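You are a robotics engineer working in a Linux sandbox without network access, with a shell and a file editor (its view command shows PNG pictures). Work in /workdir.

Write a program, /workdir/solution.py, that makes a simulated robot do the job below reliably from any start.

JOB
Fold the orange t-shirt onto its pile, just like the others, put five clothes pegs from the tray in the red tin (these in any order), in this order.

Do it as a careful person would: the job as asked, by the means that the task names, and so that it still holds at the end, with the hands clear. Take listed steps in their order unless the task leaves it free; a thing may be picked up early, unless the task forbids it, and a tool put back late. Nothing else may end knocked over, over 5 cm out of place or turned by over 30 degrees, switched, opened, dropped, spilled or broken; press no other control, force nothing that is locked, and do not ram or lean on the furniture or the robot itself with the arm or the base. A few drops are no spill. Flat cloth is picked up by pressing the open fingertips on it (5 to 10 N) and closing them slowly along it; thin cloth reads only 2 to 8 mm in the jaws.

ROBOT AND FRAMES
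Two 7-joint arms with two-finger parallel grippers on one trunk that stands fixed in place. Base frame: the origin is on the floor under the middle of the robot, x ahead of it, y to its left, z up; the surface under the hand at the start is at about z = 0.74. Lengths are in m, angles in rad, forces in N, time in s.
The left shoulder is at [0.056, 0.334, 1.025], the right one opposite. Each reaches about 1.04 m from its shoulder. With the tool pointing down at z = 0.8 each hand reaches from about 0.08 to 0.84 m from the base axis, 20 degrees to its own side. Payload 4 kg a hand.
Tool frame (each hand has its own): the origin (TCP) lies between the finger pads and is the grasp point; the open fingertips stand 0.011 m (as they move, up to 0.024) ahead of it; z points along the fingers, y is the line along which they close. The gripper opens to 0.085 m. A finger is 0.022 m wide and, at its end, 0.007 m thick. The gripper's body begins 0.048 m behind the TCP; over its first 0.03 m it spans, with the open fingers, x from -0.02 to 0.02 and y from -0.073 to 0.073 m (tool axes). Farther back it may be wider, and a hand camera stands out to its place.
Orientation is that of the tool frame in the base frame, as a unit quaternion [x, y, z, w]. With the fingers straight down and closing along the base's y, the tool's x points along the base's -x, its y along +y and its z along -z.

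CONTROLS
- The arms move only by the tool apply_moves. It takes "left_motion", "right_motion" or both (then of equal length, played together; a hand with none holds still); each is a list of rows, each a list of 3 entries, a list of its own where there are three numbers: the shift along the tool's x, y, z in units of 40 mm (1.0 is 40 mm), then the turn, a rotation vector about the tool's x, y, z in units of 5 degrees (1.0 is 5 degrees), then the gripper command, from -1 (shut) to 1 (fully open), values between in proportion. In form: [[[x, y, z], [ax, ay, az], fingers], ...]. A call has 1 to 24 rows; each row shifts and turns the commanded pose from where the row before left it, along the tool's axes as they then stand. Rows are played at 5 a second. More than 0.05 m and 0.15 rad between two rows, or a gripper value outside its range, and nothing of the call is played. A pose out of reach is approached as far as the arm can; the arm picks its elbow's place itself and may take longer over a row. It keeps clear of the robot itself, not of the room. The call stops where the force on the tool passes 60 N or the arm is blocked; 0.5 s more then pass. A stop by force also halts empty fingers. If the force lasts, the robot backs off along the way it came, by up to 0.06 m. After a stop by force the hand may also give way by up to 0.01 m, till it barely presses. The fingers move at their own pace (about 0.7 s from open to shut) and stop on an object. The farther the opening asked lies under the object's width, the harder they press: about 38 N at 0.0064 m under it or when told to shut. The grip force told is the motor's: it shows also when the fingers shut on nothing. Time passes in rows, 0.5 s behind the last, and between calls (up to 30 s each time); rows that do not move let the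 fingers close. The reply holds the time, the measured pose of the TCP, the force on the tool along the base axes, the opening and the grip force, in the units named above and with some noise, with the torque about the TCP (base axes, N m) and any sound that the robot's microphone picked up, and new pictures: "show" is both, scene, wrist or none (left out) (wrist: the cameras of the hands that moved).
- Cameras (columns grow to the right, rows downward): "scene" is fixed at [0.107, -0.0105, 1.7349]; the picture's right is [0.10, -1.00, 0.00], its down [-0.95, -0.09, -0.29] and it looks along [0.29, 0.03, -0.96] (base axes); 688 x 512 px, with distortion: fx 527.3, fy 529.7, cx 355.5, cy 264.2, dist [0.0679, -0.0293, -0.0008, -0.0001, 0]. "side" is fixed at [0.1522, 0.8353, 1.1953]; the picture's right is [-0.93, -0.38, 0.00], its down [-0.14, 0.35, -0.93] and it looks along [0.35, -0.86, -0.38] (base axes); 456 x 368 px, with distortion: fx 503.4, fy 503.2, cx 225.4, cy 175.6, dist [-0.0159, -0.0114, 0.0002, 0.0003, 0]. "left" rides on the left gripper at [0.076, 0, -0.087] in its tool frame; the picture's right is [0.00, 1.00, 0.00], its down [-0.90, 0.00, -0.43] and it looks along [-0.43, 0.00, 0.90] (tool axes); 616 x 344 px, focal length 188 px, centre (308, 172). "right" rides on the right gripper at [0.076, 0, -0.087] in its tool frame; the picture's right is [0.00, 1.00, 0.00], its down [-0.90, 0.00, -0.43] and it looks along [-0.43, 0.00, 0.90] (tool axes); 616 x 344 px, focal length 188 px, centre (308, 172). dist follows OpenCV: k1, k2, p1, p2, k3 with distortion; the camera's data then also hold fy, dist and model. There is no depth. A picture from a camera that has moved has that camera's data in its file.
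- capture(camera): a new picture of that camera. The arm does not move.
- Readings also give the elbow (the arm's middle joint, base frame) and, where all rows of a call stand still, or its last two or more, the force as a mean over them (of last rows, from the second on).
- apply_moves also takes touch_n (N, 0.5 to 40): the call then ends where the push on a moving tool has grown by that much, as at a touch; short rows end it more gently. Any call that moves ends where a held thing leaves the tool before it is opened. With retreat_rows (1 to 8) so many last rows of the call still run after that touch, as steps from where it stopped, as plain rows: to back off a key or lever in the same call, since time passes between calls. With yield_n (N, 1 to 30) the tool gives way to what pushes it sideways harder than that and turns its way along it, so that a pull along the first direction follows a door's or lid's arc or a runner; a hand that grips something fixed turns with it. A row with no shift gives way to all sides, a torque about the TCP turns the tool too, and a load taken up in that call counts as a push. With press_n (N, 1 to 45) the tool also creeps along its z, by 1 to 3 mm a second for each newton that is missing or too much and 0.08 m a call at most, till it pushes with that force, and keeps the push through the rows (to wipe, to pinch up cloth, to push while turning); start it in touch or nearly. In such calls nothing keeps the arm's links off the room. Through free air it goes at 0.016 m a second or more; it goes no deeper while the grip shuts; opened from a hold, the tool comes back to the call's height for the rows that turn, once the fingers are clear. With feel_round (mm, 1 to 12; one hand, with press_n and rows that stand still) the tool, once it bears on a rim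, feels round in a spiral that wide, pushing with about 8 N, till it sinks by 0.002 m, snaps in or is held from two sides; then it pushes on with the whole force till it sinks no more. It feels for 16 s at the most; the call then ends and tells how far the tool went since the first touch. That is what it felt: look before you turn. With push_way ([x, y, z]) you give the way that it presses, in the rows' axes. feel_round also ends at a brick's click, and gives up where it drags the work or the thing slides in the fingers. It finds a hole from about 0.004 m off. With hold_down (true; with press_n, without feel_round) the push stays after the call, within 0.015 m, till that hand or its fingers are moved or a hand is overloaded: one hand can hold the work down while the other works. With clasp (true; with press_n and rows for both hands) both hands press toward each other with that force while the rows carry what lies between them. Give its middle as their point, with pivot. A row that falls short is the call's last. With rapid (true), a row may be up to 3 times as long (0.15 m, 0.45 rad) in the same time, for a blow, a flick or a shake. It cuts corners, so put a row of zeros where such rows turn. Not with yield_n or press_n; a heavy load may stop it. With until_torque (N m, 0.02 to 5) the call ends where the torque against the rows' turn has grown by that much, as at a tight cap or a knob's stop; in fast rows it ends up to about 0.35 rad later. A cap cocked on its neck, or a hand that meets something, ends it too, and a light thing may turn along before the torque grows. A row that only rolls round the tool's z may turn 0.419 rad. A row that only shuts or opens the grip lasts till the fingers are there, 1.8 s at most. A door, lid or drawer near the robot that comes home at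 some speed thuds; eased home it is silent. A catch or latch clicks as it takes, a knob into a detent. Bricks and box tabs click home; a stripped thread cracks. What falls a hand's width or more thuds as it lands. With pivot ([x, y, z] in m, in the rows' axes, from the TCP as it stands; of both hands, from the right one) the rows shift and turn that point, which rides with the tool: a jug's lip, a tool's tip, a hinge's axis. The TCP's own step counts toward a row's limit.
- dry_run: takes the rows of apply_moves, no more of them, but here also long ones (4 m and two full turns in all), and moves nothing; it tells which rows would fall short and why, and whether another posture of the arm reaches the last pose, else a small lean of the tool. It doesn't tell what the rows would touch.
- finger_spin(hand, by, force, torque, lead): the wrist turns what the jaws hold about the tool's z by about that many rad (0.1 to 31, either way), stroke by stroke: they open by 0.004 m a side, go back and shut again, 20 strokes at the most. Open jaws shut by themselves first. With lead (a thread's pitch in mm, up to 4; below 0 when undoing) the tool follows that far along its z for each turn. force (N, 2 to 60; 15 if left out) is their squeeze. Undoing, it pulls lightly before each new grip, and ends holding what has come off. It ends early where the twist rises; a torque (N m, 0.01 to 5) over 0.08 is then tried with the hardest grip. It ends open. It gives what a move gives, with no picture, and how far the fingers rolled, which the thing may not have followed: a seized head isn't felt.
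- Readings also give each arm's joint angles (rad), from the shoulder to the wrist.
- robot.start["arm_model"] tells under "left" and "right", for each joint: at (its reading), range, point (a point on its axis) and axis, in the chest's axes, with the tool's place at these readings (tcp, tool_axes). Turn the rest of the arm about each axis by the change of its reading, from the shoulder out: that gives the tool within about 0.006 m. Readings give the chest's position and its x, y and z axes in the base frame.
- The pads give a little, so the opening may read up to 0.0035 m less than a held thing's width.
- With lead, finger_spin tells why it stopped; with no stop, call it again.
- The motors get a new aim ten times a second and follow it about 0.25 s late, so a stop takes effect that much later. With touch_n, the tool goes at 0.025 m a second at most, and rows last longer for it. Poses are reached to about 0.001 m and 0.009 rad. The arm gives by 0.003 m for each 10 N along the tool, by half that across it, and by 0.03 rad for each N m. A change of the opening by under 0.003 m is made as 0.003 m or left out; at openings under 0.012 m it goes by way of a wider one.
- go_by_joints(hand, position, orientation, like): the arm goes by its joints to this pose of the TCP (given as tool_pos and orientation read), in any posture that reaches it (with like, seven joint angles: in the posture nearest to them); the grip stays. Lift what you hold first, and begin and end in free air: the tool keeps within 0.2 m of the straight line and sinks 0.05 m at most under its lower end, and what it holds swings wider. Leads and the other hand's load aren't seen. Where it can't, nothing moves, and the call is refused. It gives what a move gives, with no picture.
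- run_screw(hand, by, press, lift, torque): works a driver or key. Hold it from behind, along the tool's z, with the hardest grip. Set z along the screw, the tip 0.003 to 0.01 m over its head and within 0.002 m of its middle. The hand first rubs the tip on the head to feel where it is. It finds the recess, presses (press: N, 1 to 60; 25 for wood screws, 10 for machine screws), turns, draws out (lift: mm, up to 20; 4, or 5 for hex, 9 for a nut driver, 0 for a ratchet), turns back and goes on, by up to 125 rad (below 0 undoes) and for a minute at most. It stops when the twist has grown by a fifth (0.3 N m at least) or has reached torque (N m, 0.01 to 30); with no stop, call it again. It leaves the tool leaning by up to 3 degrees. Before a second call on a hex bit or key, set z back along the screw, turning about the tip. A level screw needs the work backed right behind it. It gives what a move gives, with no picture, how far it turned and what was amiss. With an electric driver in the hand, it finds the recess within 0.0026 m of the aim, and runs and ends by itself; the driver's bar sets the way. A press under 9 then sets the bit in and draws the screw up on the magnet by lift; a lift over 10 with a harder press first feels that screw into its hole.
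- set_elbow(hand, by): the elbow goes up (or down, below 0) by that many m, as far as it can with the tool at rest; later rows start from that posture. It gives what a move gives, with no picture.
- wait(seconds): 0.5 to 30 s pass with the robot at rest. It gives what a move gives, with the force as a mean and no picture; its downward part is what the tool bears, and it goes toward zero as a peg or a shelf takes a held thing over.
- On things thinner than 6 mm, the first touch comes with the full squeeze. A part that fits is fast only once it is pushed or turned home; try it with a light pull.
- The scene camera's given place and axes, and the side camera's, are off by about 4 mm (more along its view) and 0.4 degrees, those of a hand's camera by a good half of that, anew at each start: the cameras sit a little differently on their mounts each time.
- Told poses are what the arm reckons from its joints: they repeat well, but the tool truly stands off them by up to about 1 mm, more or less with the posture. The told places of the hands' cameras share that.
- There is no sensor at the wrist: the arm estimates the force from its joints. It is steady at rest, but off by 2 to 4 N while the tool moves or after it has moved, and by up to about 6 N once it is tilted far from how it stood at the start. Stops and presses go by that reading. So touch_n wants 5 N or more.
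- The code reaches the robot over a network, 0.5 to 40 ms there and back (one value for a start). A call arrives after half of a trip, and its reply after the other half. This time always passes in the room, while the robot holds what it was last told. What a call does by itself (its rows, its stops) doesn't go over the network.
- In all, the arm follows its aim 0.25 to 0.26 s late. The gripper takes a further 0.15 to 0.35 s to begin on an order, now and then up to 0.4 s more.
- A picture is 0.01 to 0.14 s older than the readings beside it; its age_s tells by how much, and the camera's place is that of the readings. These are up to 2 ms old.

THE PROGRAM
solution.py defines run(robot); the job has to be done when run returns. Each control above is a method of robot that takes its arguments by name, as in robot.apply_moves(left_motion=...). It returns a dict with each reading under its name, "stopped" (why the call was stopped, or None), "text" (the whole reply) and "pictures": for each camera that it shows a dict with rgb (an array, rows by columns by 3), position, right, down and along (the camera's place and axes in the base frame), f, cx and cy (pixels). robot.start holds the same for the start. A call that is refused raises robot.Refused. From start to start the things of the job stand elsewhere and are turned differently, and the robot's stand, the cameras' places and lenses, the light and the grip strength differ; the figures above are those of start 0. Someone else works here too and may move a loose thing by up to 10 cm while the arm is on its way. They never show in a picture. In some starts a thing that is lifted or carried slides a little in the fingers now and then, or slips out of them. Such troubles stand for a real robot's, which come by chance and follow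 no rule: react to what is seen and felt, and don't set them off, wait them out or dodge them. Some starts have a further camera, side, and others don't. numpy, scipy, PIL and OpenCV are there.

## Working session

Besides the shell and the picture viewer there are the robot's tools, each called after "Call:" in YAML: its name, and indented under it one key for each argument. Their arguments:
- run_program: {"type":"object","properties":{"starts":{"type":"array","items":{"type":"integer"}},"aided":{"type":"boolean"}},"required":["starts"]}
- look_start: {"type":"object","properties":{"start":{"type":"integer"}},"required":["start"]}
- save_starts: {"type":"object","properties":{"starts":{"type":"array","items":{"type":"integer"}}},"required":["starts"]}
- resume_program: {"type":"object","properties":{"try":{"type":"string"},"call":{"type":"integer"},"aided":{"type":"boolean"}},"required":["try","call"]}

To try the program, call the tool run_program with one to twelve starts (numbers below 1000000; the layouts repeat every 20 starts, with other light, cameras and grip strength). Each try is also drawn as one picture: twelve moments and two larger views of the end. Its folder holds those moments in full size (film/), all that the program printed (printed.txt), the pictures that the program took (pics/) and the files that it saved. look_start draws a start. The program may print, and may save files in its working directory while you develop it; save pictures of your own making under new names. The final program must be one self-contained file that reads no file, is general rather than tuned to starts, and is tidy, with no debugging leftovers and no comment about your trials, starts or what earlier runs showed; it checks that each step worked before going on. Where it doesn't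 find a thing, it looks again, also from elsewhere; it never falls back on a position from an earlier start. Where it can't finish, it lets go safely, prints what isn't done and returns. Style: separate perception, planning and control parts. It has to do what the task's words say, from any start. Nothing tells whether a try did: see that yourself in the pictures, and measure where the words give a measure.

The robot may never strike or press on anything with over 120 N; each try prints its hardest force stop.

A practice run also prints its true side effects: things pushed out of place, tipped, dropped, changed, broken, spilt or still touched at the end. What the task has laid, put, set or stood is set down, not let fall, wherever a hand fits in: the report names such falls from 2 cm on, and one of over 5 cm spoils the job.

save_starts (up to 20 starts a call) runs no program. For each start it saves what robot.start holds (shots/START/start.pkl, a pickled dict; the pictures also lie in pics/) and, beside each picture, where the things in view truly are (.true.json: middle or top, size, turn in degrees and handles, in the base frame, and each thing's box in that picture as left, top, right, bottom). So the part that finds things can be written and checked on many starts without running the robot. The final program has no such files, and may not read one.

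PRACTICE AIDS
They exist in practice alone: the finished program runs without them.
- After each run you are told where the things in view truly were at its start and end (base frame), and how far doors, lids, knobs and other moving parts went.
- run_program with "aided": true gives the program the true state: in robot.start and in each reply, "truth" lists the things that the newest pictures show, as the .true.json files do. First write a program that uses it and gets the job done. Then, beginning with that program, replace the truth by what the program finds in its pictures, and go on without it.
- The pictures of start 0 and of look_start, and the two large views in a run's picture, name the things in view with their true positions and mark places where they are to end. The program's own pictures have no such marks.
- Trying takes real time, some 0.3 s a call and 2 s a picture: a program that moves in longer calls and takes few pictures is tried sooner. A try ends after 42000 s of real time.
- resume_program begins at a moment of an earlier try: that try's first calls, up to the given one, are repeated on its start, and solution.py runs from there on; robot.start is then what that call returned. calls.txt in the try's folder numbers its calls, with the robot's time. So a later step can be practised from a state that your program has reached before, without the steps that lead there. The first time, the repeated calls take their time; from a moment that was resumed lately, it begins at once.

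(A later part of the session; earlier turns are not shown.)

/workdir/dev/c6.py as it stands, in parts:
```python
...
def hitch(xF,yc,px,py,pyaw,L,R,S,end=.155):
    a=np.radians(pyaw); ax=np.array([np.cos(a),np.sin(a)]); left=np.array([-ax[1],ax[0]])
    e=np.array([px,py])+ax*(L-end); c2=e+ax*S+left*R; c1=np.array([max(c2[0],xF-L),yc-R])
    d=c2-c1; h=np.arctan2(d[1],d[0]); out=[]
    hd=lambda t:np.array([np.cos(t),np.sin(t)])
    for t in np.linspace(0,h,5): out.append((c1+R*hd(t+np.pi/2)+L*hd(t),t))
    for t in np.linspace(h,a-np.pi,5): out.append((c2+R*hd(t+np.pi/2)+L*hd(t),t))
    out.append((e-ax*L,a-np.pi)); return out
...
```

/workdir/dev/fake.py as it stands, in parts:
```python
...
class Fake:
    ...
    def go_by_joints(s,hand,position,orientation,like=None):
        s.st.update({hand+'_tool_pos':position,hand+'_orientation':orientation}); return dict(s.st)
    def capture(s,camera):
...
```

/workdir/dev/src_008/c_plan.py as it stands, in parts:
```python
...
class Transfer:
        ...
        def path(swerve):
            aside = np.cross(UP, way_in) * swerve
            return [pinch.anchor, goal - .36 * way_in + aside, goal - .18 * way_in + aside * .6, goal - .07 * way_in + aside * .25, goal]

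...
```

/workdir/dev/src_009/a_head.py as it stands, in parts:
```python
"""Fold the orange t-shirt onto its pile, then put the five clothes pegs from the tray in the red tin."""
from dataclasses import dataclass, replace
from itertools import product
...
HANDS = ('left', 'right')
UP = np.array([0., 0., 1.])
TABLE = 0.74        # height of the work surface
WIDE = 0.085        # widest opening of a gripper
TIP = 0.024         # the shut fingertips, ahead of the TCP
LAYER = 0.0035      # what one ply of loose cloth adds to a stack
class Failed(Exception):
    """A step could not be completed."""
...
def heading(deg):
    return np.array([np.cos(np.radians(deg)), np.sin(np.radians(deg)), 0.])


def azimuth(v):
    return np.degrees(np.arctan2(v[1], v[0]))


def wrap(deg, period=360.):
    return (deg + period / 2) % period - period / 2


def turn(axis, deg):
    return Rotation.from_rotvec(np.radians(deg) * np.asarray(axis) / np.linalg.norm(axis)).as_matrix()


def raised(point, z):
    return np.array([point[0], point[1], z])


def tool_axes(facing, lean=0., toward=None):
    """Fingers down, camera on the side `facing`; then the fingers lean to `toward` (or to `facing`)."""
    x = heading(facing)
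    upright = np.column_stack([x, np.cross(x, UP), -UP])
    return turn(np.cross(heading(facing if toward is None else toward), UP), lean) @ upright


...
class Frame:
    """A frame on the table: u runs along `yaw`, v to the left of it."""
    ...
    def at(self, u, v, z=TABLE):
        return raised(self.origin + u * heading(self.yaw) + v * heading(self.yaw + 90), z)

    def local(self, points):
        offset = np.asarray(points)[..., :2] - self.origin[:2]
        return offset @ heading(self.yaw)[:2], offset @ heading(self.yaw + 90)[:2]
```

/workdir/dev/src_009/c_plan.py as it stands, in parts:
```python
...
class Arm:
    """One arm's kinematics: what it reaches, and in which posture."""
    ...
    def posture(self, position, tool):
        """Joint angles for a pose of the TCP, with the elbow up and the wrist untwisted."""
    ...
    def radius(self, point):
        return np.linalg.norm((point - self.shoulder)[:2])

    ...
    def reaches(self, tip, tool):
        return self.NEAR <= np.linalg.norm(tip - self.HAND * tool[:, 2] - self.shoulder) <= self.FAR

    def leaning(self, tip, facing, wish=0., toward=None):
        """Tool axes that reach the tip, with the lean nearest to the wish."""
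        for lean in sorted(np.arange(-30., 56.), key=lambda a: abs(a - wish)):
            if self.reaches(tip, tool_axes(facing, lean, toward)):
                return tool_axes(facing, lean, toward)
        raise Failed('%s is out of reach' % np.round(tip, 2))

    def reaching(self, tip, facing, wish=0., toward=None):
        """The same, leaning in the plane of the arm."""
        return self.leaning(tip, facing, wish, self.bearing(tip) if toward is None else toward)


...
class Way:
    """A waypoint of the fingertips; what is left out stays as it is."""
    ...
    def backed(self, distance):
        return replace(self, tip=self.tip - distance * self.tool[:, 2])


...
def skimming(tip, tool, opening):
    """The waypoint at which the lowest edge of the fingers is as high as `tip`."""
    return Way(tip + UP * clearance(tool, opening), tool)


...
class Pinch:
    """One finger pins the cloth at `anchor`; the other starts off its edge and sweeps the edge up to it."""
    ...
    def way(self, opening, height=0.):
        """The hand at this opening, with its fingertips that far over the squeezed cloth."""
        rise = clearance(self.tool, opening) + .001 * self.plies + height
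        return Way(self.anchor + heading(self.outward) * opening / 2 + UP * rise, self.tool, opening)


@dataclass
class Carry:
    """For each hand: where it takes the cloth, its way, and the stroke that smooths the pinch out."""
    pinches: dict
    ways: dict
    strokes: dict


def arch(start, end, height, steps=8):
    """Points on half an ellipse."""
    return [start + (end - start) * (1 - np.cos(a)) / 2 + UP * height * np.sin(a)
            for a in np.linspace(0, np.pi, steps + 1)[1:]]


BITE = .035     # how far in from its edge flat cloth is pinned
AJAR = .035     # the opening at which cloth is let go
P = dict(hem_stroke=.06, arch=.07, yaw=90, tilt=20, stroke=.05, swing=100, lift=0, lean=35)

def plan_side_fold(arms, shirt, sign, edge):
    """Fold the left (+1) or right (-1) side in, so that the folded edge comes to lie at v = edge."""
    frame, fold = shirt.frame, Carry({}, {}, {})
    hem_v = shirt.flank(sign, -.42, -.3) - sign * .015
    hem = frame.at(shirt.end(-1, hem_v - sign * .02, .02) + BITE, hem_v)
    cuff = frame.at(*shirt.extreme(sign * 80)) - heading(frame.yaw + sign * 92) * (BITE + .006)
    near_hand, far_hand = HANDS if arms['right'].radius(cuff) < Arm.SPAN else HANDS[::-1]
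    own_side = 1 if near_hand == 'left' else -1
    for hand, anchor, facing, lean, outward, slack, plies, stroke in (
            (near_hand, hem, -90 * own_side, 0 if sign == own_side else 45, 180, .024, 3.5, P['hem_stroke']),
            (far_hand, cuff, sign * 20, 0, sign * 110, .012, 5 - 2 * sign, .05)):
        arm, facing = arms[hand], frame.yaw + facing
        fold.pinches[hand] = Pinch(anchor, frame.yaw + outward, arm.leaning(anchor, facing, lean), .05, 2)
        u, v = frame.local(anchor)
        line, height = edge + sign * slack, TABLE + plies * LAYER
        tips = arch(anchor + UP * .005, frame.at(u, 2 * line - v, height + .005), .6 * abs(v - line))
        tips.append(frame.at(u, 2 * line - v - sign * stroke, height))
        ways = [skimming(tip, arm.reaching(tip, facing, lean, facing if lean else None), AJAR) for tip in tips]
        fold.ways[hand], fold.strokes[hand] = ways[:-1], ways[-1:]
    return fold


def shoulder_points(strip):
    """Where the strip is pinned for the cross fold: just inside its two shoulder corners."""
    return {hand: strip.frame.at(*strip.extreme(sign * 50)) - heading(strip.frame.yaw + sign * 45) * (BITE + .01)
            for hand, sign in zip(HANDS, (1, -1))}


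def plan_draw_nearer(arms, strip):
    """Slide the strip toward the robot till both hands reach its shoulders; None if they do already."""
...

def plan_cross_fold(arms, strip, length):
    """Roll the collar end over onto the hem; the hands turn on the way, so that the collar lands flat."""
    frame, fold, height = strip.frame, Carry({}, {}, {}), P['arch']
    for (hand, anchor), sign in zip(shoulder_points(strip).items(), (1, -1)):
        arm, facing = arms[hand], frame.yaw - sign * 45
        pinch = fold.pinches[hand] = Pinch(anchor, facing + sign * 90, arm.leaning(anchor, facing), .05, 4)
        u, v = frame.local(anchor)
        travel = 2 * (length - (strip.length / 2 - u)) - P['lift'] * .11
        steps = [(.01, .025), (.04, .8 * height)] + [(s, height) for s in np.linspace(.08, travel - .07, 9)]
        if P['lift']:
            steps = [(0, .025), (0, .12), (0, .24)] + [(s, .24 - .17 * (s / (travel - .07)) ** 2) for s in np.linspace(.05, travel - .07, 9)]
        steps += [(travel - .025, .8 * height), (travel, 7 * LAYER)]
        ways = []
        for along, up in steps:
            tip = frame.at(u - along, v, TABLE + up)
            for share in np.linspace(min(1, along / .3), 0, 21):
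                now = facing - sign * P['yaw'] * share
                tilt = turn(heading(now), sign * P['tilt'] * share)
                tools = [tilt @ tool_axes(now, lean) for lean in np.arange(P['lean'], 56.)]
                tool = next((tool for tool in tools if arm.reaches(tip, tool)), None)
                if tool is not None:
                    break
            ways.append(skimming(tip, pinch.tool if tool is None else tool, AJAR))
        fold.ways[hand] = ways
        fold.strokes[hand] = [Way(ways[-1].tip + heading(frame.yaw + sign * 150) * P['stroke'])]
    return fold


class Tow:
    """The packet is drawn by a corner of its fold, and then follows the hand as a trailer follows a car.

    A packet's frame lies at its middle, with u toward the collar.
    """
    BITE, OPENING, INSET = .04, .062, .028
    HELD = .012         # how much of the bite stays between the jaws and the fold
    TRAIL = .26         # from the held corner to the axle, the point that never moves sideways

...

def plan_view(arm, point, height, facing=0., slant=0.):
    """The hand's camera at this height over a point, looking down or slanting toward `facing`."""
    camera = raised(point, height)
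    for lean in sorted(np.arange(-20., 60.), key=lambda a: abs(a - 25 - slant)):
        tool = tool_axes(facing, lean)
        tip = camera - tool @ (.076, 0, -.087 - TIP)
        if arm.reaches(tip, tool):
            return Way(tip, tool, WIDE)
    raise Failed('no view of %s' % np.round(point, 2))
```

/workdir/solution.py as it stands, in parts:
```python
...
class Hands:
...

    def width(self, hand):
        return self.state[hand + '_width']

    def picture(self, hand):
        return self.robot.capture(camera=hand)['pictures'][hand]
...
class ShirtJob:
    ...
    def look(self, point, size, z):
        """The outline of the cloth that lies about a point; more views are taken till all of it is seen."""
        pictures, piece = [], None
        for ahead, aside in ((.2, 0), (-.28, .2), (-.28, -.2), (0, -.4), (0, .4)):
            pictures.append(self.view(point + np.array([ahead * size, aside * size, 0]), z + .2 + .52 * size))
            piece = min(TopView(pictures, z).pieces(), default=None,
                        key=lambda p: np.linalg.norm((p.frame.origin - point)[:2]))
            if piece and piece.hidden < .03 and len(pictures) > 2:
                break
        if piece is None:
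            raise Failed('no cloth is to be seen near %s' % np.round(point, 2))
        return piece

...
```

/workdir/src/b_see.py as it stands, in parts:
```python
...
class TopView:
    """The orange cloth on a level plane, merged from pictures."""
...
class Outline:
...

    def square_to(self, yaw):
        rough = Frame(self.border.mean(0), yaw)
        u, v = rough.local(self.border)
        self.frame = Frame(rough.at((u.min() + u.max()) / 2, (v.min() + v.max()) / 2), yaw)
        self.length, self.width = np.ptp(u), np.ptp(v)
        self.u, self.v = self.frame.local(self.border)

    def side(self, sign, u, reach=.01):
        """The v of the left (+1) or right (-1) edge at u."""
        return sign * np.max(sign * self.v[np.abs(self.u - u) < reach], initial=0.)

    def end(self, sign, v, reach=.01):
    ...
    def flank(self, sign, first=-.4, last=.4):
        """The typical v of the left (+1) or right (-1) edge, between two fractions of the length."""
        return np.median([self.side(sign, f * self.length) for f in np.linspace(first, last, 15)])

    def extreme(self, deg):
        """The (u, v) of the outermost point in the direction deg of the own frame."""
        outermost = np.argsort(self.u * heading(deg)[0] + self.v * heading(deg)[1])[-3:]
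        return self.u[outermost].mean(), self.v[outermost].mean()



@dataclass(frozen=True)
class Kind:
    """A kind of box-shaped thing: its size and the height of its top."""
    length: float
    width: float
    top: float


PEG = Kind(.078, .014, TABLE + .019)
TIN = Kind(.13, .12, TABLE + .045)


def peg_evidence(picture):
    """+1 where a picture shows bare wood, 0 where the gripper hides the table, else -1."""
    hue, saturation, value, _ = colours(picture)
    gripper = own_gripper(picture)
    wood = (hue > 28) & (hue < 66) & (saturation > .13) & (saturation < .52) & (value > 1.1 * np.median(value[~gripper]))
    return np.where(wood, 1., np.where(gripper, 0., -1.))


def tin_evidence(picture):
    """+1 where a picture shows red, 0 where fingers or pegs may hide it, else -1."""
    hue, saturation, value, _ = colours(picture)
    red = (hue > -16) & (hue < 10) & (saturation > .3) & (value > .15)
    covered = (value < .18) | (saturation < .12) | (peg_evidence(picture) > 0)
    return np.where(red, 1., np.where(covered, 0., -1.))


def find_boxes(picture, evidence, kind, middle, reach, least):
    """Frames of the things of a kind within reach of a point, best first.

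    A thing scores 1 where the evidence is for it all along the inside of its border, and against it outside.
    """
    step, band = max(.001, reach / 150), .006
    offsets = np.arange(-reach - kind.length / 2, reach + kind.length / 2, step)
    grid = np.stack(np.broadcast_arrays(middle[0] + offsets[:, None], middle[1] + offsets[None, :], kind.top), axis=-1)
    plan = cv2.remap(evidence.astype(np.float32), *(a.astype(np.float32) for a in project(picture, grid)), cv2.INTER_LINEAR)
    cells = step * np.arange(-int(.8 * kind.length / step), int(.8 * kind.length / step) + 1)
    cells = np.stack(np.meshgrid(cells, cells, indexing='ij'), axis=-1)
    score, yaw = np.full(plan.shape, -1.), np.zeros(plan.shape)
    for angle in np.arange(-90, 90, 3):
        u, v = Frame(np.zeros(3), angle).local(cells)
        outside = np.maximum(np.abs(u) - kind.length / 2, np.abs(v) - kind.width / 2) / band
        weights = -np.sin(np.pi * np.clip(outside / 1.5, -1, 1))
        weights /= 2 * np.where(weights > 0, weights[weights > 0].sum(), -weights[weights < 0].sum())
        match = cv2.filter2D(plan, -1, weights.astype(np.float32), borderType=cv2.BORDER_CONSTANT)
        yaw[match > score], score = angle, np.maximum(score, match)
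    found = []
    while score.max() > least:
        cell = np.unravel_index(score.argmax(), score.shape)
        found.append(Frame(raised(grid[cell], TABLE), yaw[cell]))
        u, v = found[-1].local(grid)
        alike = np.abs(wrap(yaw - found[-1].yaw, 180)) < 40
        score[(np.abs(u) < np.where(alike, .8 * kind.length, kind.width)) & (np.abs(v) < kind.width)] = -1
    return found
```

View /tmp/a.jpg

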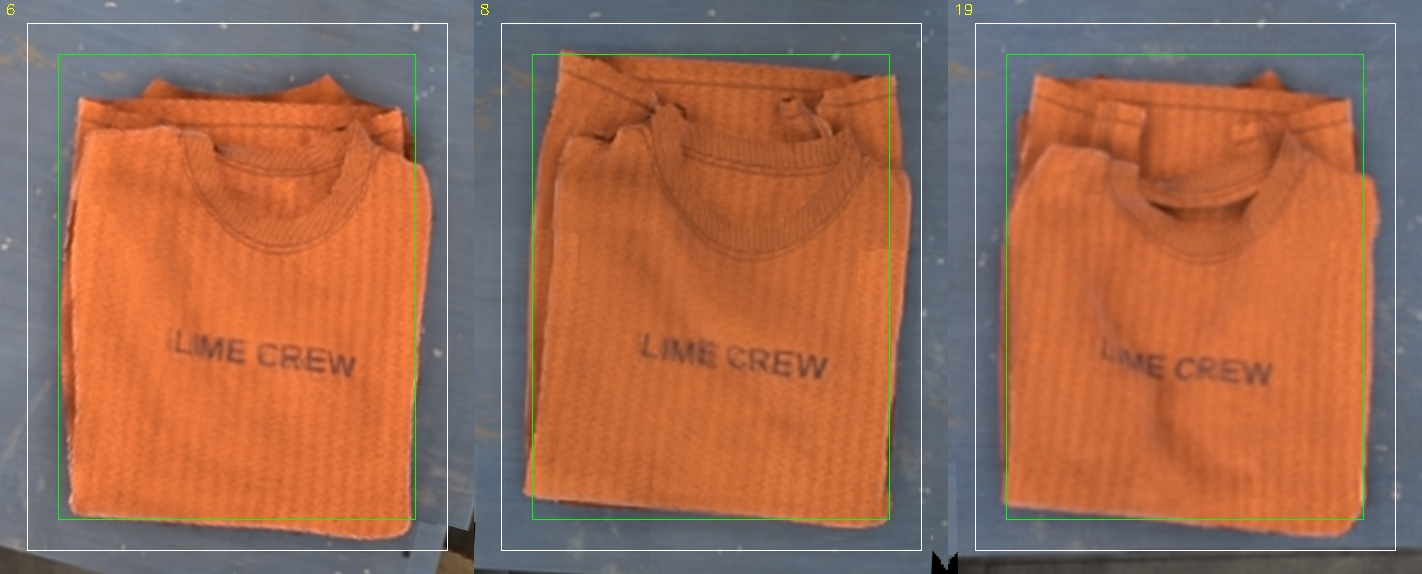

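```bash
cd /workdir && python3 - <<'E'
s=open('src/b_see.py').read()
s=s.replace('''    def square_to(self, yaw):
        rough = Frame(self.border.mean(0), yaw)
        u, v = rough.local(self.border)
        self.frame = Frame(rough.at((u.min() + u.max()) / 2, (v.min() + v.max()) / 2), yaw)
        self.length, self.width = np.ptp(u), np.ptp(v)
        self.u, self.v = self.frame.local(self.border)
''','''    def square_to(self, yaw):
        rough = Frame(self.border.mean(0), yaw)
        u, v = rough.local(self.border)
        self.within(Frame(rough.at((u.min() + u.max()) / 2, (v.min() + v.max()) / 2), yaw))

    def within(self, frame):
        """Measure in this frame from now on."""
        self.frame, (self.u, self.v) = frame, frame.local(self.border)
        self.length, self.width = np.ptp(self.u), np.ptp(self.v)
        return self
''')
s=s.replace('''        return self.u[outermost].mean(), self.v[outermost].mean()
''','''        return self.u[outermost].mean(), self.v[outermost].mean()

    def overhang(self, other):
        """How far this outline stands out beyond the other's bounds."""
        u, v = other.frame.local(self.border)
        return max(np.abs(u).max() - other.length / 2, np.abs(v).max() - other.width / 2)
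''')
s=s.replace('''    top: float

''','''    top: float

    def covers(self, frame, point):
        u, v = frame.local(point)
        return abs(u) < self.length / 2 and abs(v) < self.width / 2

''',1)
s=s.replace('''def find_boxes(picture, evidence, kind, middle, reach, least):''','''def find_boxes(picture, evidence, kind, middle, reach):''').replace("while score.max() > least:","while score.max() > .42:")
s+='''

def find_pegs(picture, middle, reach):
    return find_boxes(picture, peg_evidence(picture), PEG, middle, reach)


def find_tin(picture, middle, reach):
    return next(iter(find_boxes(picture, tin_evidence(picture), TIN, middle, reach)), None)
'''
open('src/b_see.py','w').write(s)

s=open('src/a_head.py').read()
s=s.replace('''def turn(axis, deg):''','''def apart(a, b):
    """The distance between two points, seen from above."""
    return np.hypot(a[0] - b[0], a[1] - b[1])


def turn(axis, deg):''')
open('src/a_head.py','w').write(s)

s=open('src/c_plan.py').read()
s=s.replace("return np.linalg.norm((point - self.shoulder)[:2])","return apart(point, self.shoulder)")
s=s.replace('''        return Way(self.anchor + heading(self.outward) * opening / 2 + UP * rise, self.tool, opening)
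''','''        return Way(self.anchor + heading(self.outward) * opening / 2 + UP * rise, self.tool, opening)

    def deeper(self):
        return replace(self, anchor=self.anchor - heading(self.outward) * .012, opening=self.opening + .008)
''')
s=s.replace('''    strokes: dict

''','''    strokes: dict

    def reached(self, hand, tip):
        """The number of the waypoint that is nearest to the hand."""
        return int(np.argmin([np.linalg.norm(way.tip - tip) for way in self.ways[hand]]))

    def part(self, *limits):
        return {hand: ways[slice(*limits)] for hand, ways in self.ways.items()}

''',1)
s=s.replace("P = dict(hem_stroke=.06, arch=.07, yaw=90, tilt=20, stroke=.05, swing=100, lift=0, lean=35)","P = dict(lift=.17, low=.07, yaw=90, tilt=15, stroke=0., lean=35, bend=.035)")
s=s.replace('''    """Fold the left (+1) or right (-1) side in, so that the folded edge comes to lie at v = edge."""''','''    """Fold in the hem corner and the sleeve of the left (+1) or right (-1) side, if they lie beyond v = edge."""''')
s=s.replace("3.5, P['hem_stroke'])","3.5, .06)")
s=s.replace('''        arm, facing = arms[hand], frame.yaw + facing
        fold.pinches[hand] = Pinch(anchor, frame.yaw + outward, arm.leaning(anchor, facing, lean), .05, 2)
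        u, v = frame.local(anchor)
''','''        arm, facing, (u, v) = arms[hand], frame.yaw + facing, frame.local(anchor)
        if sign * (v - edge) < .04 or (anchor is cuff and u < 0):
            continue
        fold.pinches[hand] = Pinch(anchor, frame.yaw + outward, arm.leaning(anchor, facing, lean), .05, 2)
''')
a=s.index("def plan_cross_fold"); b=s.index("class Tow:")
s=s[:a]+'''def plan_cross_fold(arms, strip, length):
    """Lay the collar end over the hem, so that the upper half gets this length.

    Lifting the shoulders first draws the strip away from the table's edge; the hands then turn on their way,
    so that the collar lands flat.
    """
    lift, low, bend = P['lift'], P['low'], P['bend']
    drawn = .1 * (lift / .24) ** 1.5
    frame, fold = strip.frame, Carry({}, {}, {})
    for (hand, anchor), sign in zip(shoulder_points(strip).items(), (1, -1)):
        arm, facing, (u, v) = arms[hand], frame.yaw - sign * 45, frame.local(anchor)
        pinch = fold.pinches[hand] = Pinch(anchor, facing + sign * 90, arm.leaning(anchor, facing), .05, 4)
        travel = 2 * (length + bend - (strip.length / 2 - u)) - drawn
        steps = [(0, .025), (0, lift / 2), (0, lift),
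                 *((f * (travel - .07), lift - (lift - low) * f ** 2) for f in np.linspace(.1, 1, 10)),
                 (travel - .025, .8 * low), (travel, 6 * LAYER)]
        fold.ways[hand] = []
        for along, up in steps:
            tip = frame.at(u - along, v, TABLE + up)
            tools = (turn(heading(now), sign * P['tilt'] * share) @ tool_axes(now, lean)
                     for share in np.linspace(min(1, along / .3), 0, 21)
                     for now in [facing - sign * P['yaw'] * share] for lean in np.arange(P['lean'], 56.))
            fold.ways[hand].append(skimming(tip, next((tool for tool in tools if arm.reaches(tip, tool)), pinch.tool), AJAR))
        fold.strokes[hand] = [Way(fold.ways[hand][-1].tip + heading(frame.yaw + sign * 150) * P['stroke'])]
    return fold


'''+s[b:]
a=s.index("class Tow:"); b=s.index("def plan_view")
s=s[:a]+'''@dataclass
class Packet:
    """The folded shirt: its frame lies at its middle, with u toward the collar."""
    frame: Frame
    length: float
    width: float

    @classmethod
    def measured(cls, outline, yaw, length):
        """The packet of this length whose collar points roughly to `yaw`, placed by its fold and its flanks."""
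        outline.square_to(yaw + wrap(outline.frame.yaw - yaw, 90))
        left, right = outline.flank(1, -.4, .25), outline.flank(-1, -.4, .25)
        fold = np.median([outline.end(-1, v) for v in np.linspace(right + .02, left - .02, 9)])
        return cls(Frame(outline.frame.at(fold + length / 2, (left + right) / 2), outline.frame.yaw), length, left - right)


@dataclass
class Pile:
    outline: Outline
    top: float

    def surface(self, point):
        """The height of what lies under a point: the pile or the table."""
        footprint = Kind(self.outline.length, self.outline.width, self.top)
        return self.top if footprint.covers(self.outline.frame, point) else TABLE

    def staging(self):
        """Where the packet waits: off the far left corner, half turned toward the pile."""
        return Frame(self.outline.frame.at(.3, .325), self.outline.frame.yaw + 48)


class Tow:
    """The packet is drawn by a corner of its fold, and then follows the hand as a trailer follows a car."""
    BITE, OPENING, INSET = .04, .062, .028
    HELD = .018         # from the fold to the jaws that hold it
    HEAVY = -.02        # the u of the packet's centre of weight
    TRAIL = .24         # from the held corner to the axle, the point that never moves sideways

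    def __init__(self, arm, packet, goal):
        self.arm = arm
        self.hitch = np.array([self.HELD - packet.length / 2, self.INSET - packet.width / 2])
        self.skew = azimuth(self.hitch - (self.HEAVY, 0))
        self.axle = self.hitch - self.TRAIL * heading(self.skew)[:2]
        self.frames = self.course(packet.frame, goal)

    def course(self, first, last):
        """The packet's frames along a gentle curve that swings little to the left."""
        start, end = first.at(*self.axle), last.at(*self.axle)
        t, curves = np.linspace(0, 1, 200)[:, None], []
        for lead, tail in product(apart(start, end) * np.linspace(.15, 1.2, 15), repeat=2):
            second, third = start + lead * heading(first.yaw + self.skew), end - tail * heading(last.yaw + self.skew)
            points = (1 - t) ** 3 * start + 3 * t * (1 - t) * ((1 - t) * second + t * third) + t ** 3 * end
            steps = np.gradient(points, axis=0, edge_order=2)
            headings = np.unwrap(np.arctan2(steps[:, 1], steps[:, 0]))
            bends, runs = np.abs(np.gradient(headings)), np.linalg.norm(steps, axis=1)
            cost = np.max(bends / runs) + 100 * points[:, 1].max()
            curves.append((cost, points, np.degrees(headings) - self.skew, np.cumsum(runs + self.TRAIL * bends)))
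        _, points, yaws, progress = min(curves, key=lambda curve: curve[0])
        stations = np.searchsorted(progress, np.linspace(0, progress[-1], 2 + int(progress[-1] / .045)))
        return [Frame(Frame(points[i], yaws[i]).at(*-self.axle), yaws[i]) for i in stations]

    def carry(self, passed, pile):
        """The rest of the tow, once so many of its frames are passed."""
        frames = self.frames[passed:]
        anchor = frames[0].at(self.hitch[0] - self.HELD + self.BITE, self.hitch[1])
        anchor = raised(anchor, pile.surface(anchor))
        pinch = Pinch(anchor, frames[0].yaw + 180, self.arm.leaning(anchor, frames[0].yaw - 90), self.OPENING, 8)
        landing, ways = pile.surface(frames[-1].origin), []
        for frame in frames:
            tip = frame.at(*self.hitch, landing + (.017 if frame is frames[-1] else .025 if landing == TABLE else .035))
            ways.append(skimming(tip, self.arm.reaching(tip, frame.yaw - 90), 0.))
        stroke = Way(ways[-1].tip - heading(frames[-1].yaw) * .03 + UP * .006, opening=.05)
        return Carry({'right': pinch}, {'right': ways}, {'right': [stroke]})


PEG_OPENING = .03
HOVER = TIN.top + .016      # fingertips and a held peg clear the tin at this height
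SLOTS = ((-.029, 0), (.029, 0), (0, 0), (-.018, 90), (.018, 90))    # three abreast and two across them


def plan_hover(arm, thing, facing, height=HOVER):
    """The fingers over a peg's place, closing across it, with the camera on the side nearer to `facing`."""
    tool = arm.reaching(raised(thing.origin, TABLE), facing + wrap(thing.yaw - facing, 180))
    return Way(raised(thing.origin, height), tool)


def plan_slot(tin, number):
    """Where the next peg is to lie in the tin, when so many are in it."""
    aside, across = SLOTS[number]
    yaw = -75 + wrap(tin.yaw + 75, 90) + across
    return Frame(Frame(tin.origin, yaw).at(0, aside), yaw)


'''+s[b:]
open('src/c_plan.py','w').write(s)
E
cat > src/d_ctl.py <<'E'


# ======================================================================== control

class Hands:
    """Moves the two hands along waypoints and takes their pictures."""
    ROW = .2    # seconds

    def __init__(self, robot):
        self.robot, self.state = robot, robot.start
        self.arms = {hand: Arm(robot.start, hand) for hand in HANDS}
        self.opening = {hand: WIDE for hand in HANDS}

    def tool(self, hand):
        return Rotation.from_quat(self.state[hand + '_orientation']).as_matrix()

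    def tip(self, hand):
        return np.array(self.state[hand + '_tool_pos']) + TIP * self.tool(hand)[:, 2]

    def facing(self, hand):
        return azimuth(self.tool(hand)[:, 0])

    def holds(self, hand):
        return self.opening[hand] == 0 and self.state[hand + '_width'] > .0012

    def picture(self, hand):
        return self.robot.capture(camera=hand)['pictures'][hand]

    def _rows(self, hand, path):
        position, tool, rows = np.array(self.state[hand + '_tool_pos']), self.tool(hand), []
        for way in path:
            target = way.tip - TIP * way.tool[:, 2]
            rows.append([(tool.T @ (target - position) / .04).tolist(),
                         (Rotation.from_matrix(tool.T @ way.tool).as_rotvec(degrees=True) / 5).tolist(),
                         float(np.clip(2 * way.opening / WIDE - 1, -1, 1))])
            position, tool = target, way.tool
        return rows

    def _sample(self, ways, speed, spin=.6):
        """Cut waypoints into rows; the hands pass their waypoints together."""
        now = {hand: Way(self.tip(hand), self.tool(hand), self.opening[hand]) for hand in ways}
        rows = []
        for stage in zip(*ways.values()):
            goals = {hand: replace(now[hand], **{k: v for k, v in vars(way).items() if v is not None})
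                     for hand, way in zip(ways, stage)}
            turns = {hand: Rotation.from_matrix(now[hand].tool.T @ goals[hand].tool).as_rotvec() for hand in ways}
            seconds = max(max(np.linalg.norm(goals[hand].tip - now[hand].tip) / speed,
                              np.linalg.norm(turns[hand]) / spin) for hand in ways)
            for f in np.linspace(0, 1, max(1, int(np.ceil(seconds / self.ROW - .11))) + 1)[1:]:
                rows.append({hand: Way(now[hand].tip * (1 - f) + goals[hand].tip * f,
                                       now[hand].tool @ Rotation.from_rotvec(turns[hand] * f).as_matrix(),
                                       goals[hand].opening) for hand in ways})
            now = goals
        return rows

    def move(self, ways, speed=.2, **options):
        """Play each hand's waypoints. The motion ends early at a touch that was asked for, or if a load is lost."""
        rows, loaded = self._sample(ways, speed), [hand for hand in ways if self.holds(hand)]
        while rows:
            count, began = int(np.ceil(len(rows) / np.ceil(len(rows) / 24))), self.state['t']
            motions = {hand + '_motion': self._rows(hand, [row[hand] for row in rows[:count]]) for hand in ways}
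            self.state = self.robot.apply_moves(**motions, **options)
            if self.state['t'] - began < count * self.ROW + .4:
                count = 1 + min(range(count), key=lambda i: (
                    sum(np.linalg.norm(rows[i][hand].tip - self.tip(hand)) for hand in ways), -i))
            self.opening.update({hand: rows[count - 1][hand].opening for hand in ways})
            if any(self.opening[hand] == 0 and not self.holds(hand) for hand in loaded):
                return
            if self.state['stopped'] and 'touch_n' in options:
                return
            if self.state['stopped']:
                raise Failed('an arm was stopped: %s' % self.state['stopped'])
            rows = self._sample({hand: [row[hand] for row in rows[count:]] for hand in ways}, speed)

    def untwist(self, hand, way):
        """Go to a pose in free air by the joints, into the arm's natural posture."""
        position = way.tip - TIP * way.tool[:, 2]
        try:
            self.state = self.robot.go_by_joints(hand=hand, position=position.tolist(),
                                                 orientation=Rotation.from_matrix(way.tool).as_quat().tolist(),
                                                 like=self.arms[hand].posture(position, way.tool).tolist())
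        except self.robot.Refused:
            self.move({hand: [way]})

    def rise(self, hand, z):
        self.move({hand: [Way(raised(self.tip(hand), z))]}, speed=.12)

    def grip(self, hand, opening):
        self.move({hand: [Way(opening=opening)]})

    def touch_down(self, hand, lowest=TABLE):
        """Lower the hand till it touches something; returns the height of its fingertips."""
        self.move({hand: [Way(raised(self.tip(hand), lowest))]}, speed=.05, touch_n=6)
        return self.tip(hand)[2]

    def _pushing_down(self, hands, force):
        down = -sum(self.tool(hand)[2] for hand in hands)
        return dict(press_n=force, push_way=(down / np.linalg.norm(down)).tolist())

    def pinch(self, pinches):
        """Press the open fingers on the cloth and close them along it."""
        self.move({hand: [p.way(p.opening, .03).backed(.08), p.way(p.opening, .03), p.way(p.opening, .003)]
                   for hand, p in pinches.items()})
        steps = int(max(p.opening for p in pinches.values()) / .0055)
        shares = [1, 1, 1, *np.linspace(1, 0, steps + 1)[1:], 0]
        self.move({hand: [p.way(p.opening * share, .003) for share in shares] for hand, p in pinches.items()},
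                  **self._pushing_down(pinches, 7))

    def lift_off(self, hands):
        self.move({hand: [Way(self.tip(hand) + UP * .03, self.tool(hand)).backed(back) for back in (.01, .08)]
                   for hand in hands})

    def let_go(self, strokes):
        """Open the fingers, stroke the pinched cloth flat and lift off."""
        self.move({hand: [Way(opening=AJAR), Way(), Way(), Way(), *ways] for hand, ways in strokes.items()}, speed=.15)
        self.lift_off(strokes)

    def shove(self, hand, ways, force):
        """Press the fingers on the cloth and take it along."""
        first = ways[0]
        above = replace(first, tip=first.tip + UP * .04)
        self.move({hand: [above.backed(.07), above, first]})
        self.move({hand: [Way()] * 4}, **self._pushing_down([hand], force))
        sunk = (self.tip(hand) - first.tip) * UP
        self.move({hand: [replace(way, tip=way.tip + sunk) for way in ways[1:]]}, .12, **self._pushing_down([hand], force))
        self.lift_off([hand])

    def withdraw(self):
        """Set down whatever is held, and take both hands up."""
        for hand in HANDS:
            with suppress(Failed, self.robot.Refused):
                if self.holds(hand):
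                    self.touch_down(hand)
                    self.grip(hand, PEG_OPENING)
                self.rise(hand, max(self.tip(hand)[2], TABLE + .2))
E
cat > src/e_job.py <<'E'


# ======================================================================== the job

PARK = Way(np.array([.42, .22, 1.05]), tool_axes(-30, 10), WIDE)    # the left hand, out of the way


class ShirtJob:
    """Folds the shirt, which lies back up, and draws it onto its pile."""
    SEARCH = ((.72, -.25), (.55, -.7), (.55, 0.), (.35, -.45))

    def __init__(self, hands):
        self.hands, self.arms = hands, hands.arms

    def run(self):
        shirt, pile = self.survey()
        width = pile.outline.flank(1) - pile.outline.flank(-1)
        shirt = self.fold_side(shirt, 1, width / 2)
        shirt = self.fold_side(shirt, -1, (shirt.flank(1) - 1.5 * width) / 2)
        packet = self.fold_across(shirt, pile.outline.length)
        stage = pile.staging()
        self.tow(packet, stage, pile)
        packet = Packet.measured(self.look(stage.origin, .4, TABLE + 4 * LAYER), stage.yaw, packet.length)
        self.tow(packet, pile.outline.frame, pile)
        overhang = self.look(pile.outline.frame.origin, .36, pile.top + 3 * LAYER).overhang(pile.outline)
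        if overhang > .025:
            print('Not done: the t-shirt stands %.0f cm over the edge of its pile.' % (100 * overhang))

    def view(self, point, height):
        self.hands.move({'left': [PARK], 'right': [plan_view(self.arms['right'], point, height)]})
        return self.hands.picture('right')

    def look(self, point, size, z):
        """The outline of the cloth that lies about a point; more views are taken till all of it is seen."""
        pictures, piece = [], None
        for ahead, aside in ((.2, 0), (-.28, .2), (-.28, -.2), (0, -.4), (0, .4)):
            pictures.append(self.view(point + np.array([ahead * size, aside * size, 0]), z + .2 + .52 * size))
            if len(pictures) > 2:
                piece = min(TopView(pictures, z).pieces(), default=None, key=lambda p: apart(p.frame.origin, point))
                if piece and piece.hidden < .03:
                    break
        if piece is None:
            raise Failed('no cloth is to be seen near %s' % np.round(point, 2))
        return piece

    def survey(self):
        """Find the spread shirt and the pile, and feel how high the pile is."""
        hands = self.hands
        hands.untwist('left', PARK)
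        hands.untwist('right', plan_view(self.arms['right'], (.55, -.42), 1.3, slant=-10))
        pictures = [hands.picture('right')]
        for point in self.SEARCH:
            pictures.append(self.view(point, 1.27))
            pieces = TopView(pictures, TABLE + 2 * LAYER).pieces()
            if len(pieces) > 1 and pieces[1].hidden < .25:
                break
        if len(pieces) < 2:
            raise Failed('the t-shirt and its pile were not both found')
        middle = pieces[1].frame.origin
        hands.move({'right': [Way(raised(middle, TABLE + .12), tool_axes(-20), .04)]})
        hands.rise('right', TABLE + .06)
        top = hands.touch_down('right') + .002
        hands.rise('right', top + .1)
        pile = Pile(self.look(middle, .36, top - .008), top)
        return self.look(pieces[0].frame.origin, .7, TABLE + LAYER), pile

    def take(self, pinches):
        """Pinch the cloth up; a hand that stays empty tries again farther in."""
        for _ in range(3):
            self.hands.pinch(pinches)
            pinches = {hand: pinch.deeper() for hand, pinch in pinches.items() if not self.hands.holds(hand)}
            if not pinches:
                return
            self.hands.let_go({hand: [] for hand in pinches})
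        raise Failed('the cloth could not be pinched up')

    def carry(self, plan, speed):
        """Take the cloth along its way; returns the waypoint at which it slipped out of a hand, or None."""
        self.take(plan.pinches)
        self.hands.move(plan.ways, speed)
        empty = [hand for hand in plan.ways if not self.hands.holds(hand)]
        return plan.reached(empty[0], self.hands.tip(empty[0])) if empty else None

    def fold_side(self, shirt, sign, edge):
        """Fold one side in, and again if part of it is still seen outside the edge."""
        for attempt in range(4):
            fold = plan_side_fold(self.arms, shirt, sign, edge)
            if not fold.ways:
                return shirt
            if attempt == 3:
                raise Failed('a side of the t-shirt does not stay folded')
            slip = self.carry(fold, .17)
            if slip is not None:
                self.hands.move(fold.part(slip, None), .17)
            self.hands.let_go(fold.strokes)
            middle = shirt.frame.at(0, -.11 if sign > 0 else 0)
            shirt = self.look(middle, .7, TABLE + 2 * LAYER).within(shirt.frame)

    def fold_across(self, strip, length):
        """Fold the strip in two; if a shoulder slips, the other is laid back and the fold begun anew."""
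        strip.square_to(strip.frame.yaw)
        for _ in range(3):
            slide = plan_draw_nearer(self.arms, strip)
            if slide:
                self.hands.shove('left', slide, 6)
                strip = self.look(strip.frame.origin, .7, TABLE + 2 * LAYER)
            fold = plan_cross_fold(self.arms, strip, length)
            slip = self.carry(fold, .17)
            if slip is None:
                self.hands.let_go(fold.strokes)
                outline = self.look(strip.frame.at(-.12, 0), .36, TABLE + 4 * LAYER)
                packet = Packet.measured(outline, strip.frame.yaw + 180, length)
                if outline.length > length + .1:
                    raise Failed('the t-shirt does not lie folded in two')
                return packet
            self.hands.move(fold.part(slip, None, -1), .17)
            self.hands.let_go({hand: [] for hand in HANDS})
            strip = self.look(strip.frame.origin, .7, TABLE + 2 * LAYER)
        raise Failed('the shoulders keep slipping out of the fingers')

    def tow(self, packet, goal, pile):
        """Draw the packet to the goal; a corner that slips is taken again where it fell."""
        tow, passed = Tow(self.arms['right'], packet, goal), 0
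        for _ in range(4):
            plan = tow.carry(passed, pile)
            slip = self.carry(plan, .14)
            if slip is None or slip == len(plan.ways['right']) - 1:
                return self.hands.let_go(plan.strokes)
            passed += slip
            self.hands.let_go({'right': []})
        raise Failed('the folded t-shirt keeps slipping out of the fingers')


class PegJob:
    """Takes the pegs to the tin one by one, with the left hand."""
    HAND = 'left'
    SEARCH = ((0, 0, .32), (0, 0, .46), (.18, 0, .32), (-.1, .1, .36), (0, -.18, .32), (0, .2, .32))

    def __init__(self, hands):
        self.hands, self.arm = hands, hands.arms[self.HAND]
        self.middle = self.arm.shoulder + (.42, -.14, 0)

    def run(self):
        failures, inside = 0, 0
        while failures < 8:
            tin, inside, loose = self.survey(inside)
            if inside >= len(SLOTS):
                return
            if not loose:
                break
            loose.sort(key=lambda peg: apart(peg.origin, tin.origin))
            done = self.pick(loose[failures % len(loose)], tin) and self.place(tin, inside)
            inside, failures = inside + done, failures + (not done)
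        raise Failed('only %d of the %d pegs are in the tin' % (inside, len(SLOTS)))

    def survey(self, placed):
        """The tin, the number of pegs in it, and the pegs outside; looks from elsewhere while any is missing."""
        views = []
        for ahead, aside, height in self.SEARCH:
            point = self.middle + (ahead, aside, 0)
            self.hands.move({self.HAND: [plan_view(self.arm, point + (0, .1, 0), TABLE + height, -90)]})
            picture = self.hands.picture(self.HAND)
            tin, pegs = find_tin(picture, point, .33), find_pegs(picture, point, .33)
            if tin:
                loose = [peg for peg in pegs if not TIN.covers(tin, peg.origin)]
                inside = max(len(pegs) - len(loose), min(placed, len(SLOTS) - len(loose)))
                views.append((tin, inside, loose))
                if inside + len(loose) >= len(SLOTS):
                    break
        if not views:
            raise Failed('the red tin was not found')
        return max(views, key=lambda view: view[1] + len(view[2]))

    def hover(self, place, height=HOVER, opening=None):
        """Bring the fingers over a place and take a picture there."""
        way = plan_hover(self.arm, place, -50 + wrap(self.hands.facing(self.HAND) + 50) / 3, height)
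        self.hands.move({self.HAND: [replace(way, opening=opening)]})
        return self.hands.picture(self.HAND)

    def pick(self, peg, tin):
        """Centre the fingers on the peg by looking, take it and lift it; returns whether it is held."""
        hands = self.hands
        for _ in range(4):
            seen = find_pegs(self.hover(peg, opening=PEG_OPENING), peg.origin, .11)
            seen = [other for other in seen if not TIN.covers(tin, other.origin)]
            if not seen:
                return False
            expected, peg = peg, min(seen, key=lambda other: apart(other.origin, peg.origin))
            if apart(peg.origin, expected.origin) < .008:
                break
        hands.move({self.HAND: [plan_hover(self.arm, peg, hands.facing(self.HAND))]})
        height = hands.touch_down(self.HAND)
        if height < PEG.top + .015:
            hands.rise(self.HAND, height + .003)
            hands.grip(self.HAND, 0.)
        hands.rise(self.HAND, HOVER)
        return hands.holds(self.HAND)

    def place(self, tin, number):
        """Follow the tin by looking, set the peg down in it and let go; returns whether that was done."""
        hands, height = self.hands, HOVER
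        for _ in range(8):
            picture = self.hover(plan_slot(tin, number), height)
            if not hands.holds(self.HAND):
                return False
            seen = find_tin(picture, tin.origin, .14)
            if seen is None:
                height = min(height + .08, HOVER + .24)
                continue
            settled = height == HOVER and apart(seen.origin, tin.origin) < .008
            tin, height = seen, HOVER
            if settled:
                hands.move({self.HAND: [plan_hover(self.arm, plan_slot(tin, number), hands.facing(self.HAND))]})
                inside = hands.touch_down(self.HAND) < TIN.top - .008
                if inside:
                    hands.grip(self.HAND, hands.state[self.HAND + '_width'] + .008)
                hands.rise(self.HAND, HOVER)
                if inside:
                    return True
        raise Failed('the peg could not be set down in the tin')


def run(robot):
    hands, left_to_do = Hands(robot), ['fold the t-shirt onto its pile', 'put the pegs in the tin']
    try:
        for job in (ShirtJob, PegJob):
            job(hands).run()
            left_to_do.pop(0)
    except (Failed, robot.Refused) as reason:
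        print('Not done: %s (%s).' % (' and '.join(left_to_do), reason))
    hands.withdraw()
E
sed -i 's/^from dataclasses import dataclass, replace/from contextlib import suppress\nfrom dataclasses import dataclass, replace/' src/a_head.py
cat > dev/hooks.py <<'E'


# ---- development hooks
import time, pickle, sys
_LOG = open('log.txt', 'w'); _T0 = time.time(); _N = [0]; SNAP = True
def log(*a): print(*a, file=_LOG, flush=True)
def _wrap(cls, name, after):
    f = getattr(cls, name)
    def g(s, *a, **k):
        r = f(s, *a, **k); after(s, r, *a, **k); return r
    setattr(cls, name, g)
def _note(s, tag, hands, goal=None):
    r = s.state
    log('%-12s t=%.1f real=%.0f' % (tag, r['t'], time.time() - _T0), *[
        '| %s %s%s F=%s w=%.4f g=%.0f' % (h[0], s.tip(h).round(3).tolist(), goal[h] if goal else '', r[h + '_ft_force'], r[h + '_width'], r[h + '_gripper_force']) for h in hands])
def _moved(s, r, ways, *a, **k):
    goal = {}
    for h, w in ways.items():
        t = [x.tip for x in w if x.tip is not None]; e = np.linalg.norm(t[-1] - s.tip(h)) if t else 0
        goal[h] = ' MISS %.3f q=%s' % (e, s.state.get(h + '_joint angles')) if e > .012 and not k.get('touch_n') else ''
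    _note(s, sys._getframe(2).f_code.co_name, list(ways), goal)
_wrap(Hands, 'move', _moved)
_wrap(Hands, 'untwist', lambda s, r, h, w: _note(s, 'untwist', [h]))
class _Spy:
    def __init__(s, r): s._r = r
    def __getattr__(s, n): return getattr(s._r, n)
    def apply_moves(s, **k):
        r = s._r.apply_moves(**k)
        for l in r['text'].split('\n'):
            if l and (':' not in l[:22] and 'joints allow' not in l or 'sound' in l) and 'as much as was asked' not in l: log('     !', l[:300], '| stopped=', r['stopped'])
        return r
def _save(name, pics):
    pickle.dump(pics, open('snap_%02d_%s.pkl' % (_N[0], name), 'wb')); _N[0] += 1
def _truth(r):
    for t in r.get('truth', []):
        if t['name'] == 'orange t-shirt': log('   truth', t['own_corners'], t['neck'], t['top_z'], t['lies_open'])
TRUE = []
def _pic(s, hand):
    r = s.robot.capture(camera=hand); _save('look' if hand == 'right' else 'peg', {hand: r['pictures'][hand]}); TRUE[:] = r.get('truth', [])
    return r['pictures'][hand]
Hands.picture = _pic
def snap(s, name, cams=('scene', 'side', 'left', 'right')):
    rs = {c: s.robot.capture(camera=c) for c in cams if c in s.robot.start['pictures'] and SNAP}
    if rs: _save(name, {c: r["pictures"][c] for c, r in rs.items()}); _truth(list(rs.values())[-1])
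def _show(o): return 'mid %s yaw %.1f %.3f x %.3f flanks %.3f %.3f area %.4f hidden %.2f' % (o.frame.origin[:2].round(3), o.frame.yaw, o.length, o.width, o.flank(1), o.flank(-1), o.area, o.hidden)
_wrap(ShirtJob, 'look', lambda s, o, *a: (log('LOOK', _show(o)), _truth(dict(truth=TRUE))))
_wrap(Hands, 'pinch', lambda s, r, *a, **k: snap(s, 'pinch', ('scene', 'left', 'right')))
_let_go = Hands.let_go
def _lg(s, *a, **k):
    snap(s, 'down'); return _let_go(s, *a, **k)
Hands.let_go = _lg
_wrap(Tow, '__init__', lambda s, r, *a: log('TOW', [(f.origin[:2].round(3).tolist(), round(f.yaw)) for f in s.frames[::5] + s.frames[-1:]]))
_find = find_boxes
def find_boxes(p, e, kind, *a):
    F = _find(p, e, kind, *a); G = [t for t in TRUE if t['name'] == ('clothes peg' if kind is PEG else 'red tin')]; o = []
    for f in F:
        t = min(G, key=lambda t: apart(f.origin, t['centre']), default=None)
        o.append('(%.3f %.3f %.0f' % (*f.origin[:2], f.yaw) + (' e %.0f %.0f %.0f)' % (*(1e3 * (f.origin[:2] - t['centre'][:2])), wrap(f.yaw - t['yaw'], 180)) if t else ')'))
    log('   %s #%d %d/%d' % ('pegs' if kind is PEG else 'tin', _N[0] - 1, len(F), len(G)), *o); return F
_wrap(PegJob, 'survey', lambda s, r, n: log('SURVEY inside', r[1], 'loose', len(r[2])))
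_run0 = run
def run(robot): _run0(_Spy(robot))
E
cat > dev/pegs.py <<'E'
def _skip(s):
    s.hands.untwist('left', PARK); s.hands.untwist('right', plan_view(s.arms['right'], (.4, -.7), 1.15))
ShirtJob.run = _skip
E
cat > dev/v10.py <<'E'
VAR = {0: dict(), 3: dict(tilt=0), 6: dict(lift=.2, stroke=.04), 8: dict(tilt=25, yaw=80), 17: dict(lift=.14, low=.1), 19: dict(lift=.2, low=.1)}
KEY = {0: 0.3552, 3: 0.2008, 6: 0.3758, 8: 0.5146, 17: 0.2521, 19: 0.2874}
_run = run
def run(robot):
    n = min(KEY, key=lambda k: abs(KEY[k] - robot.start['left_tool_pos'][1])); P.update(VAR[n]); log('variant', n, P)
    _run(robot)
E
dev/build.sh dev/hooks.py dev/pegs.py && echo ok
```

```text
ok
```

```bash
cd /workdir && python3 - <<'E'
s=open('src/c_plan.py').read()
a=s.index("def plan_hover"); b=s.index("def plan_slot")
s=s[:a]+'''def plan_hover(arm, place, height=HOVER):
    """The fingers over a peg's place, closing across it."""
    return Way(raised(place.origin, height), arm.reaching(raised(place.origin, TABLE), place.yaw))


'''+s[b:]
s=s.replace('''    yaw = -75 + wrap(tin.yaw + 75, 90) + across
    return Frame(Frame(tin.origin, yaw).at(0, aside), yaw)''','''    row = Frame(tin.origin, tin.turned_near(-75, 90).yaw + across)
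    return Frame(row.at(0, aside), row.yaw)''')
s=s.replace("outline.square_to(yaw + wrap(outline.frame.yaw - yaw, 90))","outline.square_to(outline.frame.turned_near(yaw, 90).yaw)")
open('src/c_plan.py','w').write(s)
s=open('src/a_head.py').read()
s+='''
    def turned_near(self, yaw, period):
        """The same frame of a thing that looks alike after each turn by `period`, with its u near to `yaw`."""
        return Frame(self.origin, yaw + wrap(self.yaw - yaw, period))
'''
open('src/a_head.py','w').write(s)
s=open('src/e_job.py').read()
s=s.replace('''        way = plan_hover(self.arm, place, -50 + wrap(self.hands.facing(self.HAND) + 50) / 3, height)
        self.hands.move({self.HAND: [replace(way, opening=opening)]})
''','''        self.hands.move({self.HAND: [replace(plan_hover(self.arm, place, height), opening=opening)]})
''')
s=s.replace('''        hands = self.hands
        for _ in range(4):
            seen = find_pegs(self.hover(peg, opening=PEG_OPENING), peg.origin, .11)
            seen = [other for other in seen if not TIN.covers(tin, other.origin)]
''','''        hands, peg = self.hands, peg.turned_near(-50, 180)
        for _ in range(4):
            seen = find_pegs(self.hover(peg, opening=PEG_OPENING), peg.origin, .11)
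            seen = [other.turned_near(peg.yaw, 180) for other in seen if not TIN.covers(tin, other.origin)]
''')
s=s.replace("plan_hover(self.arm, peg, hands.facing(self.HAND))","plan_hover(self.arm, peg)").replace("plan_slot(tin, number), hands.facing(self.HAND))","plan_slot(tin, number))")
open('src/e_job.py','w').write(s)
s=open('src/d_ctl.py').read()
s=s.replace('''    def facing(self, hand):
        return azimuth(self.tool(hand)[:, 0])

''','''    def width(self, hand):
        return self.state[hand + '_width']

''').replace("self.state[hand + '_width'] > .0012","self.width(hand) > .0012")
open('src/d_ctl.py','w').write(s)
s=open('src/e_job.py').read()
s=s.replace("hands.state[self.HAND + '_width']","hands.width(self.HAND)")
open('src/e_job.py','w').write(s)
E
dev/build.sh dev/hooks.py dev/pegs.py && python3 -c "
import os,sys; sys.path.insert(0,'/workdir'); os.chdir('/tmp'); import solution"
```

```text
(no output)
```

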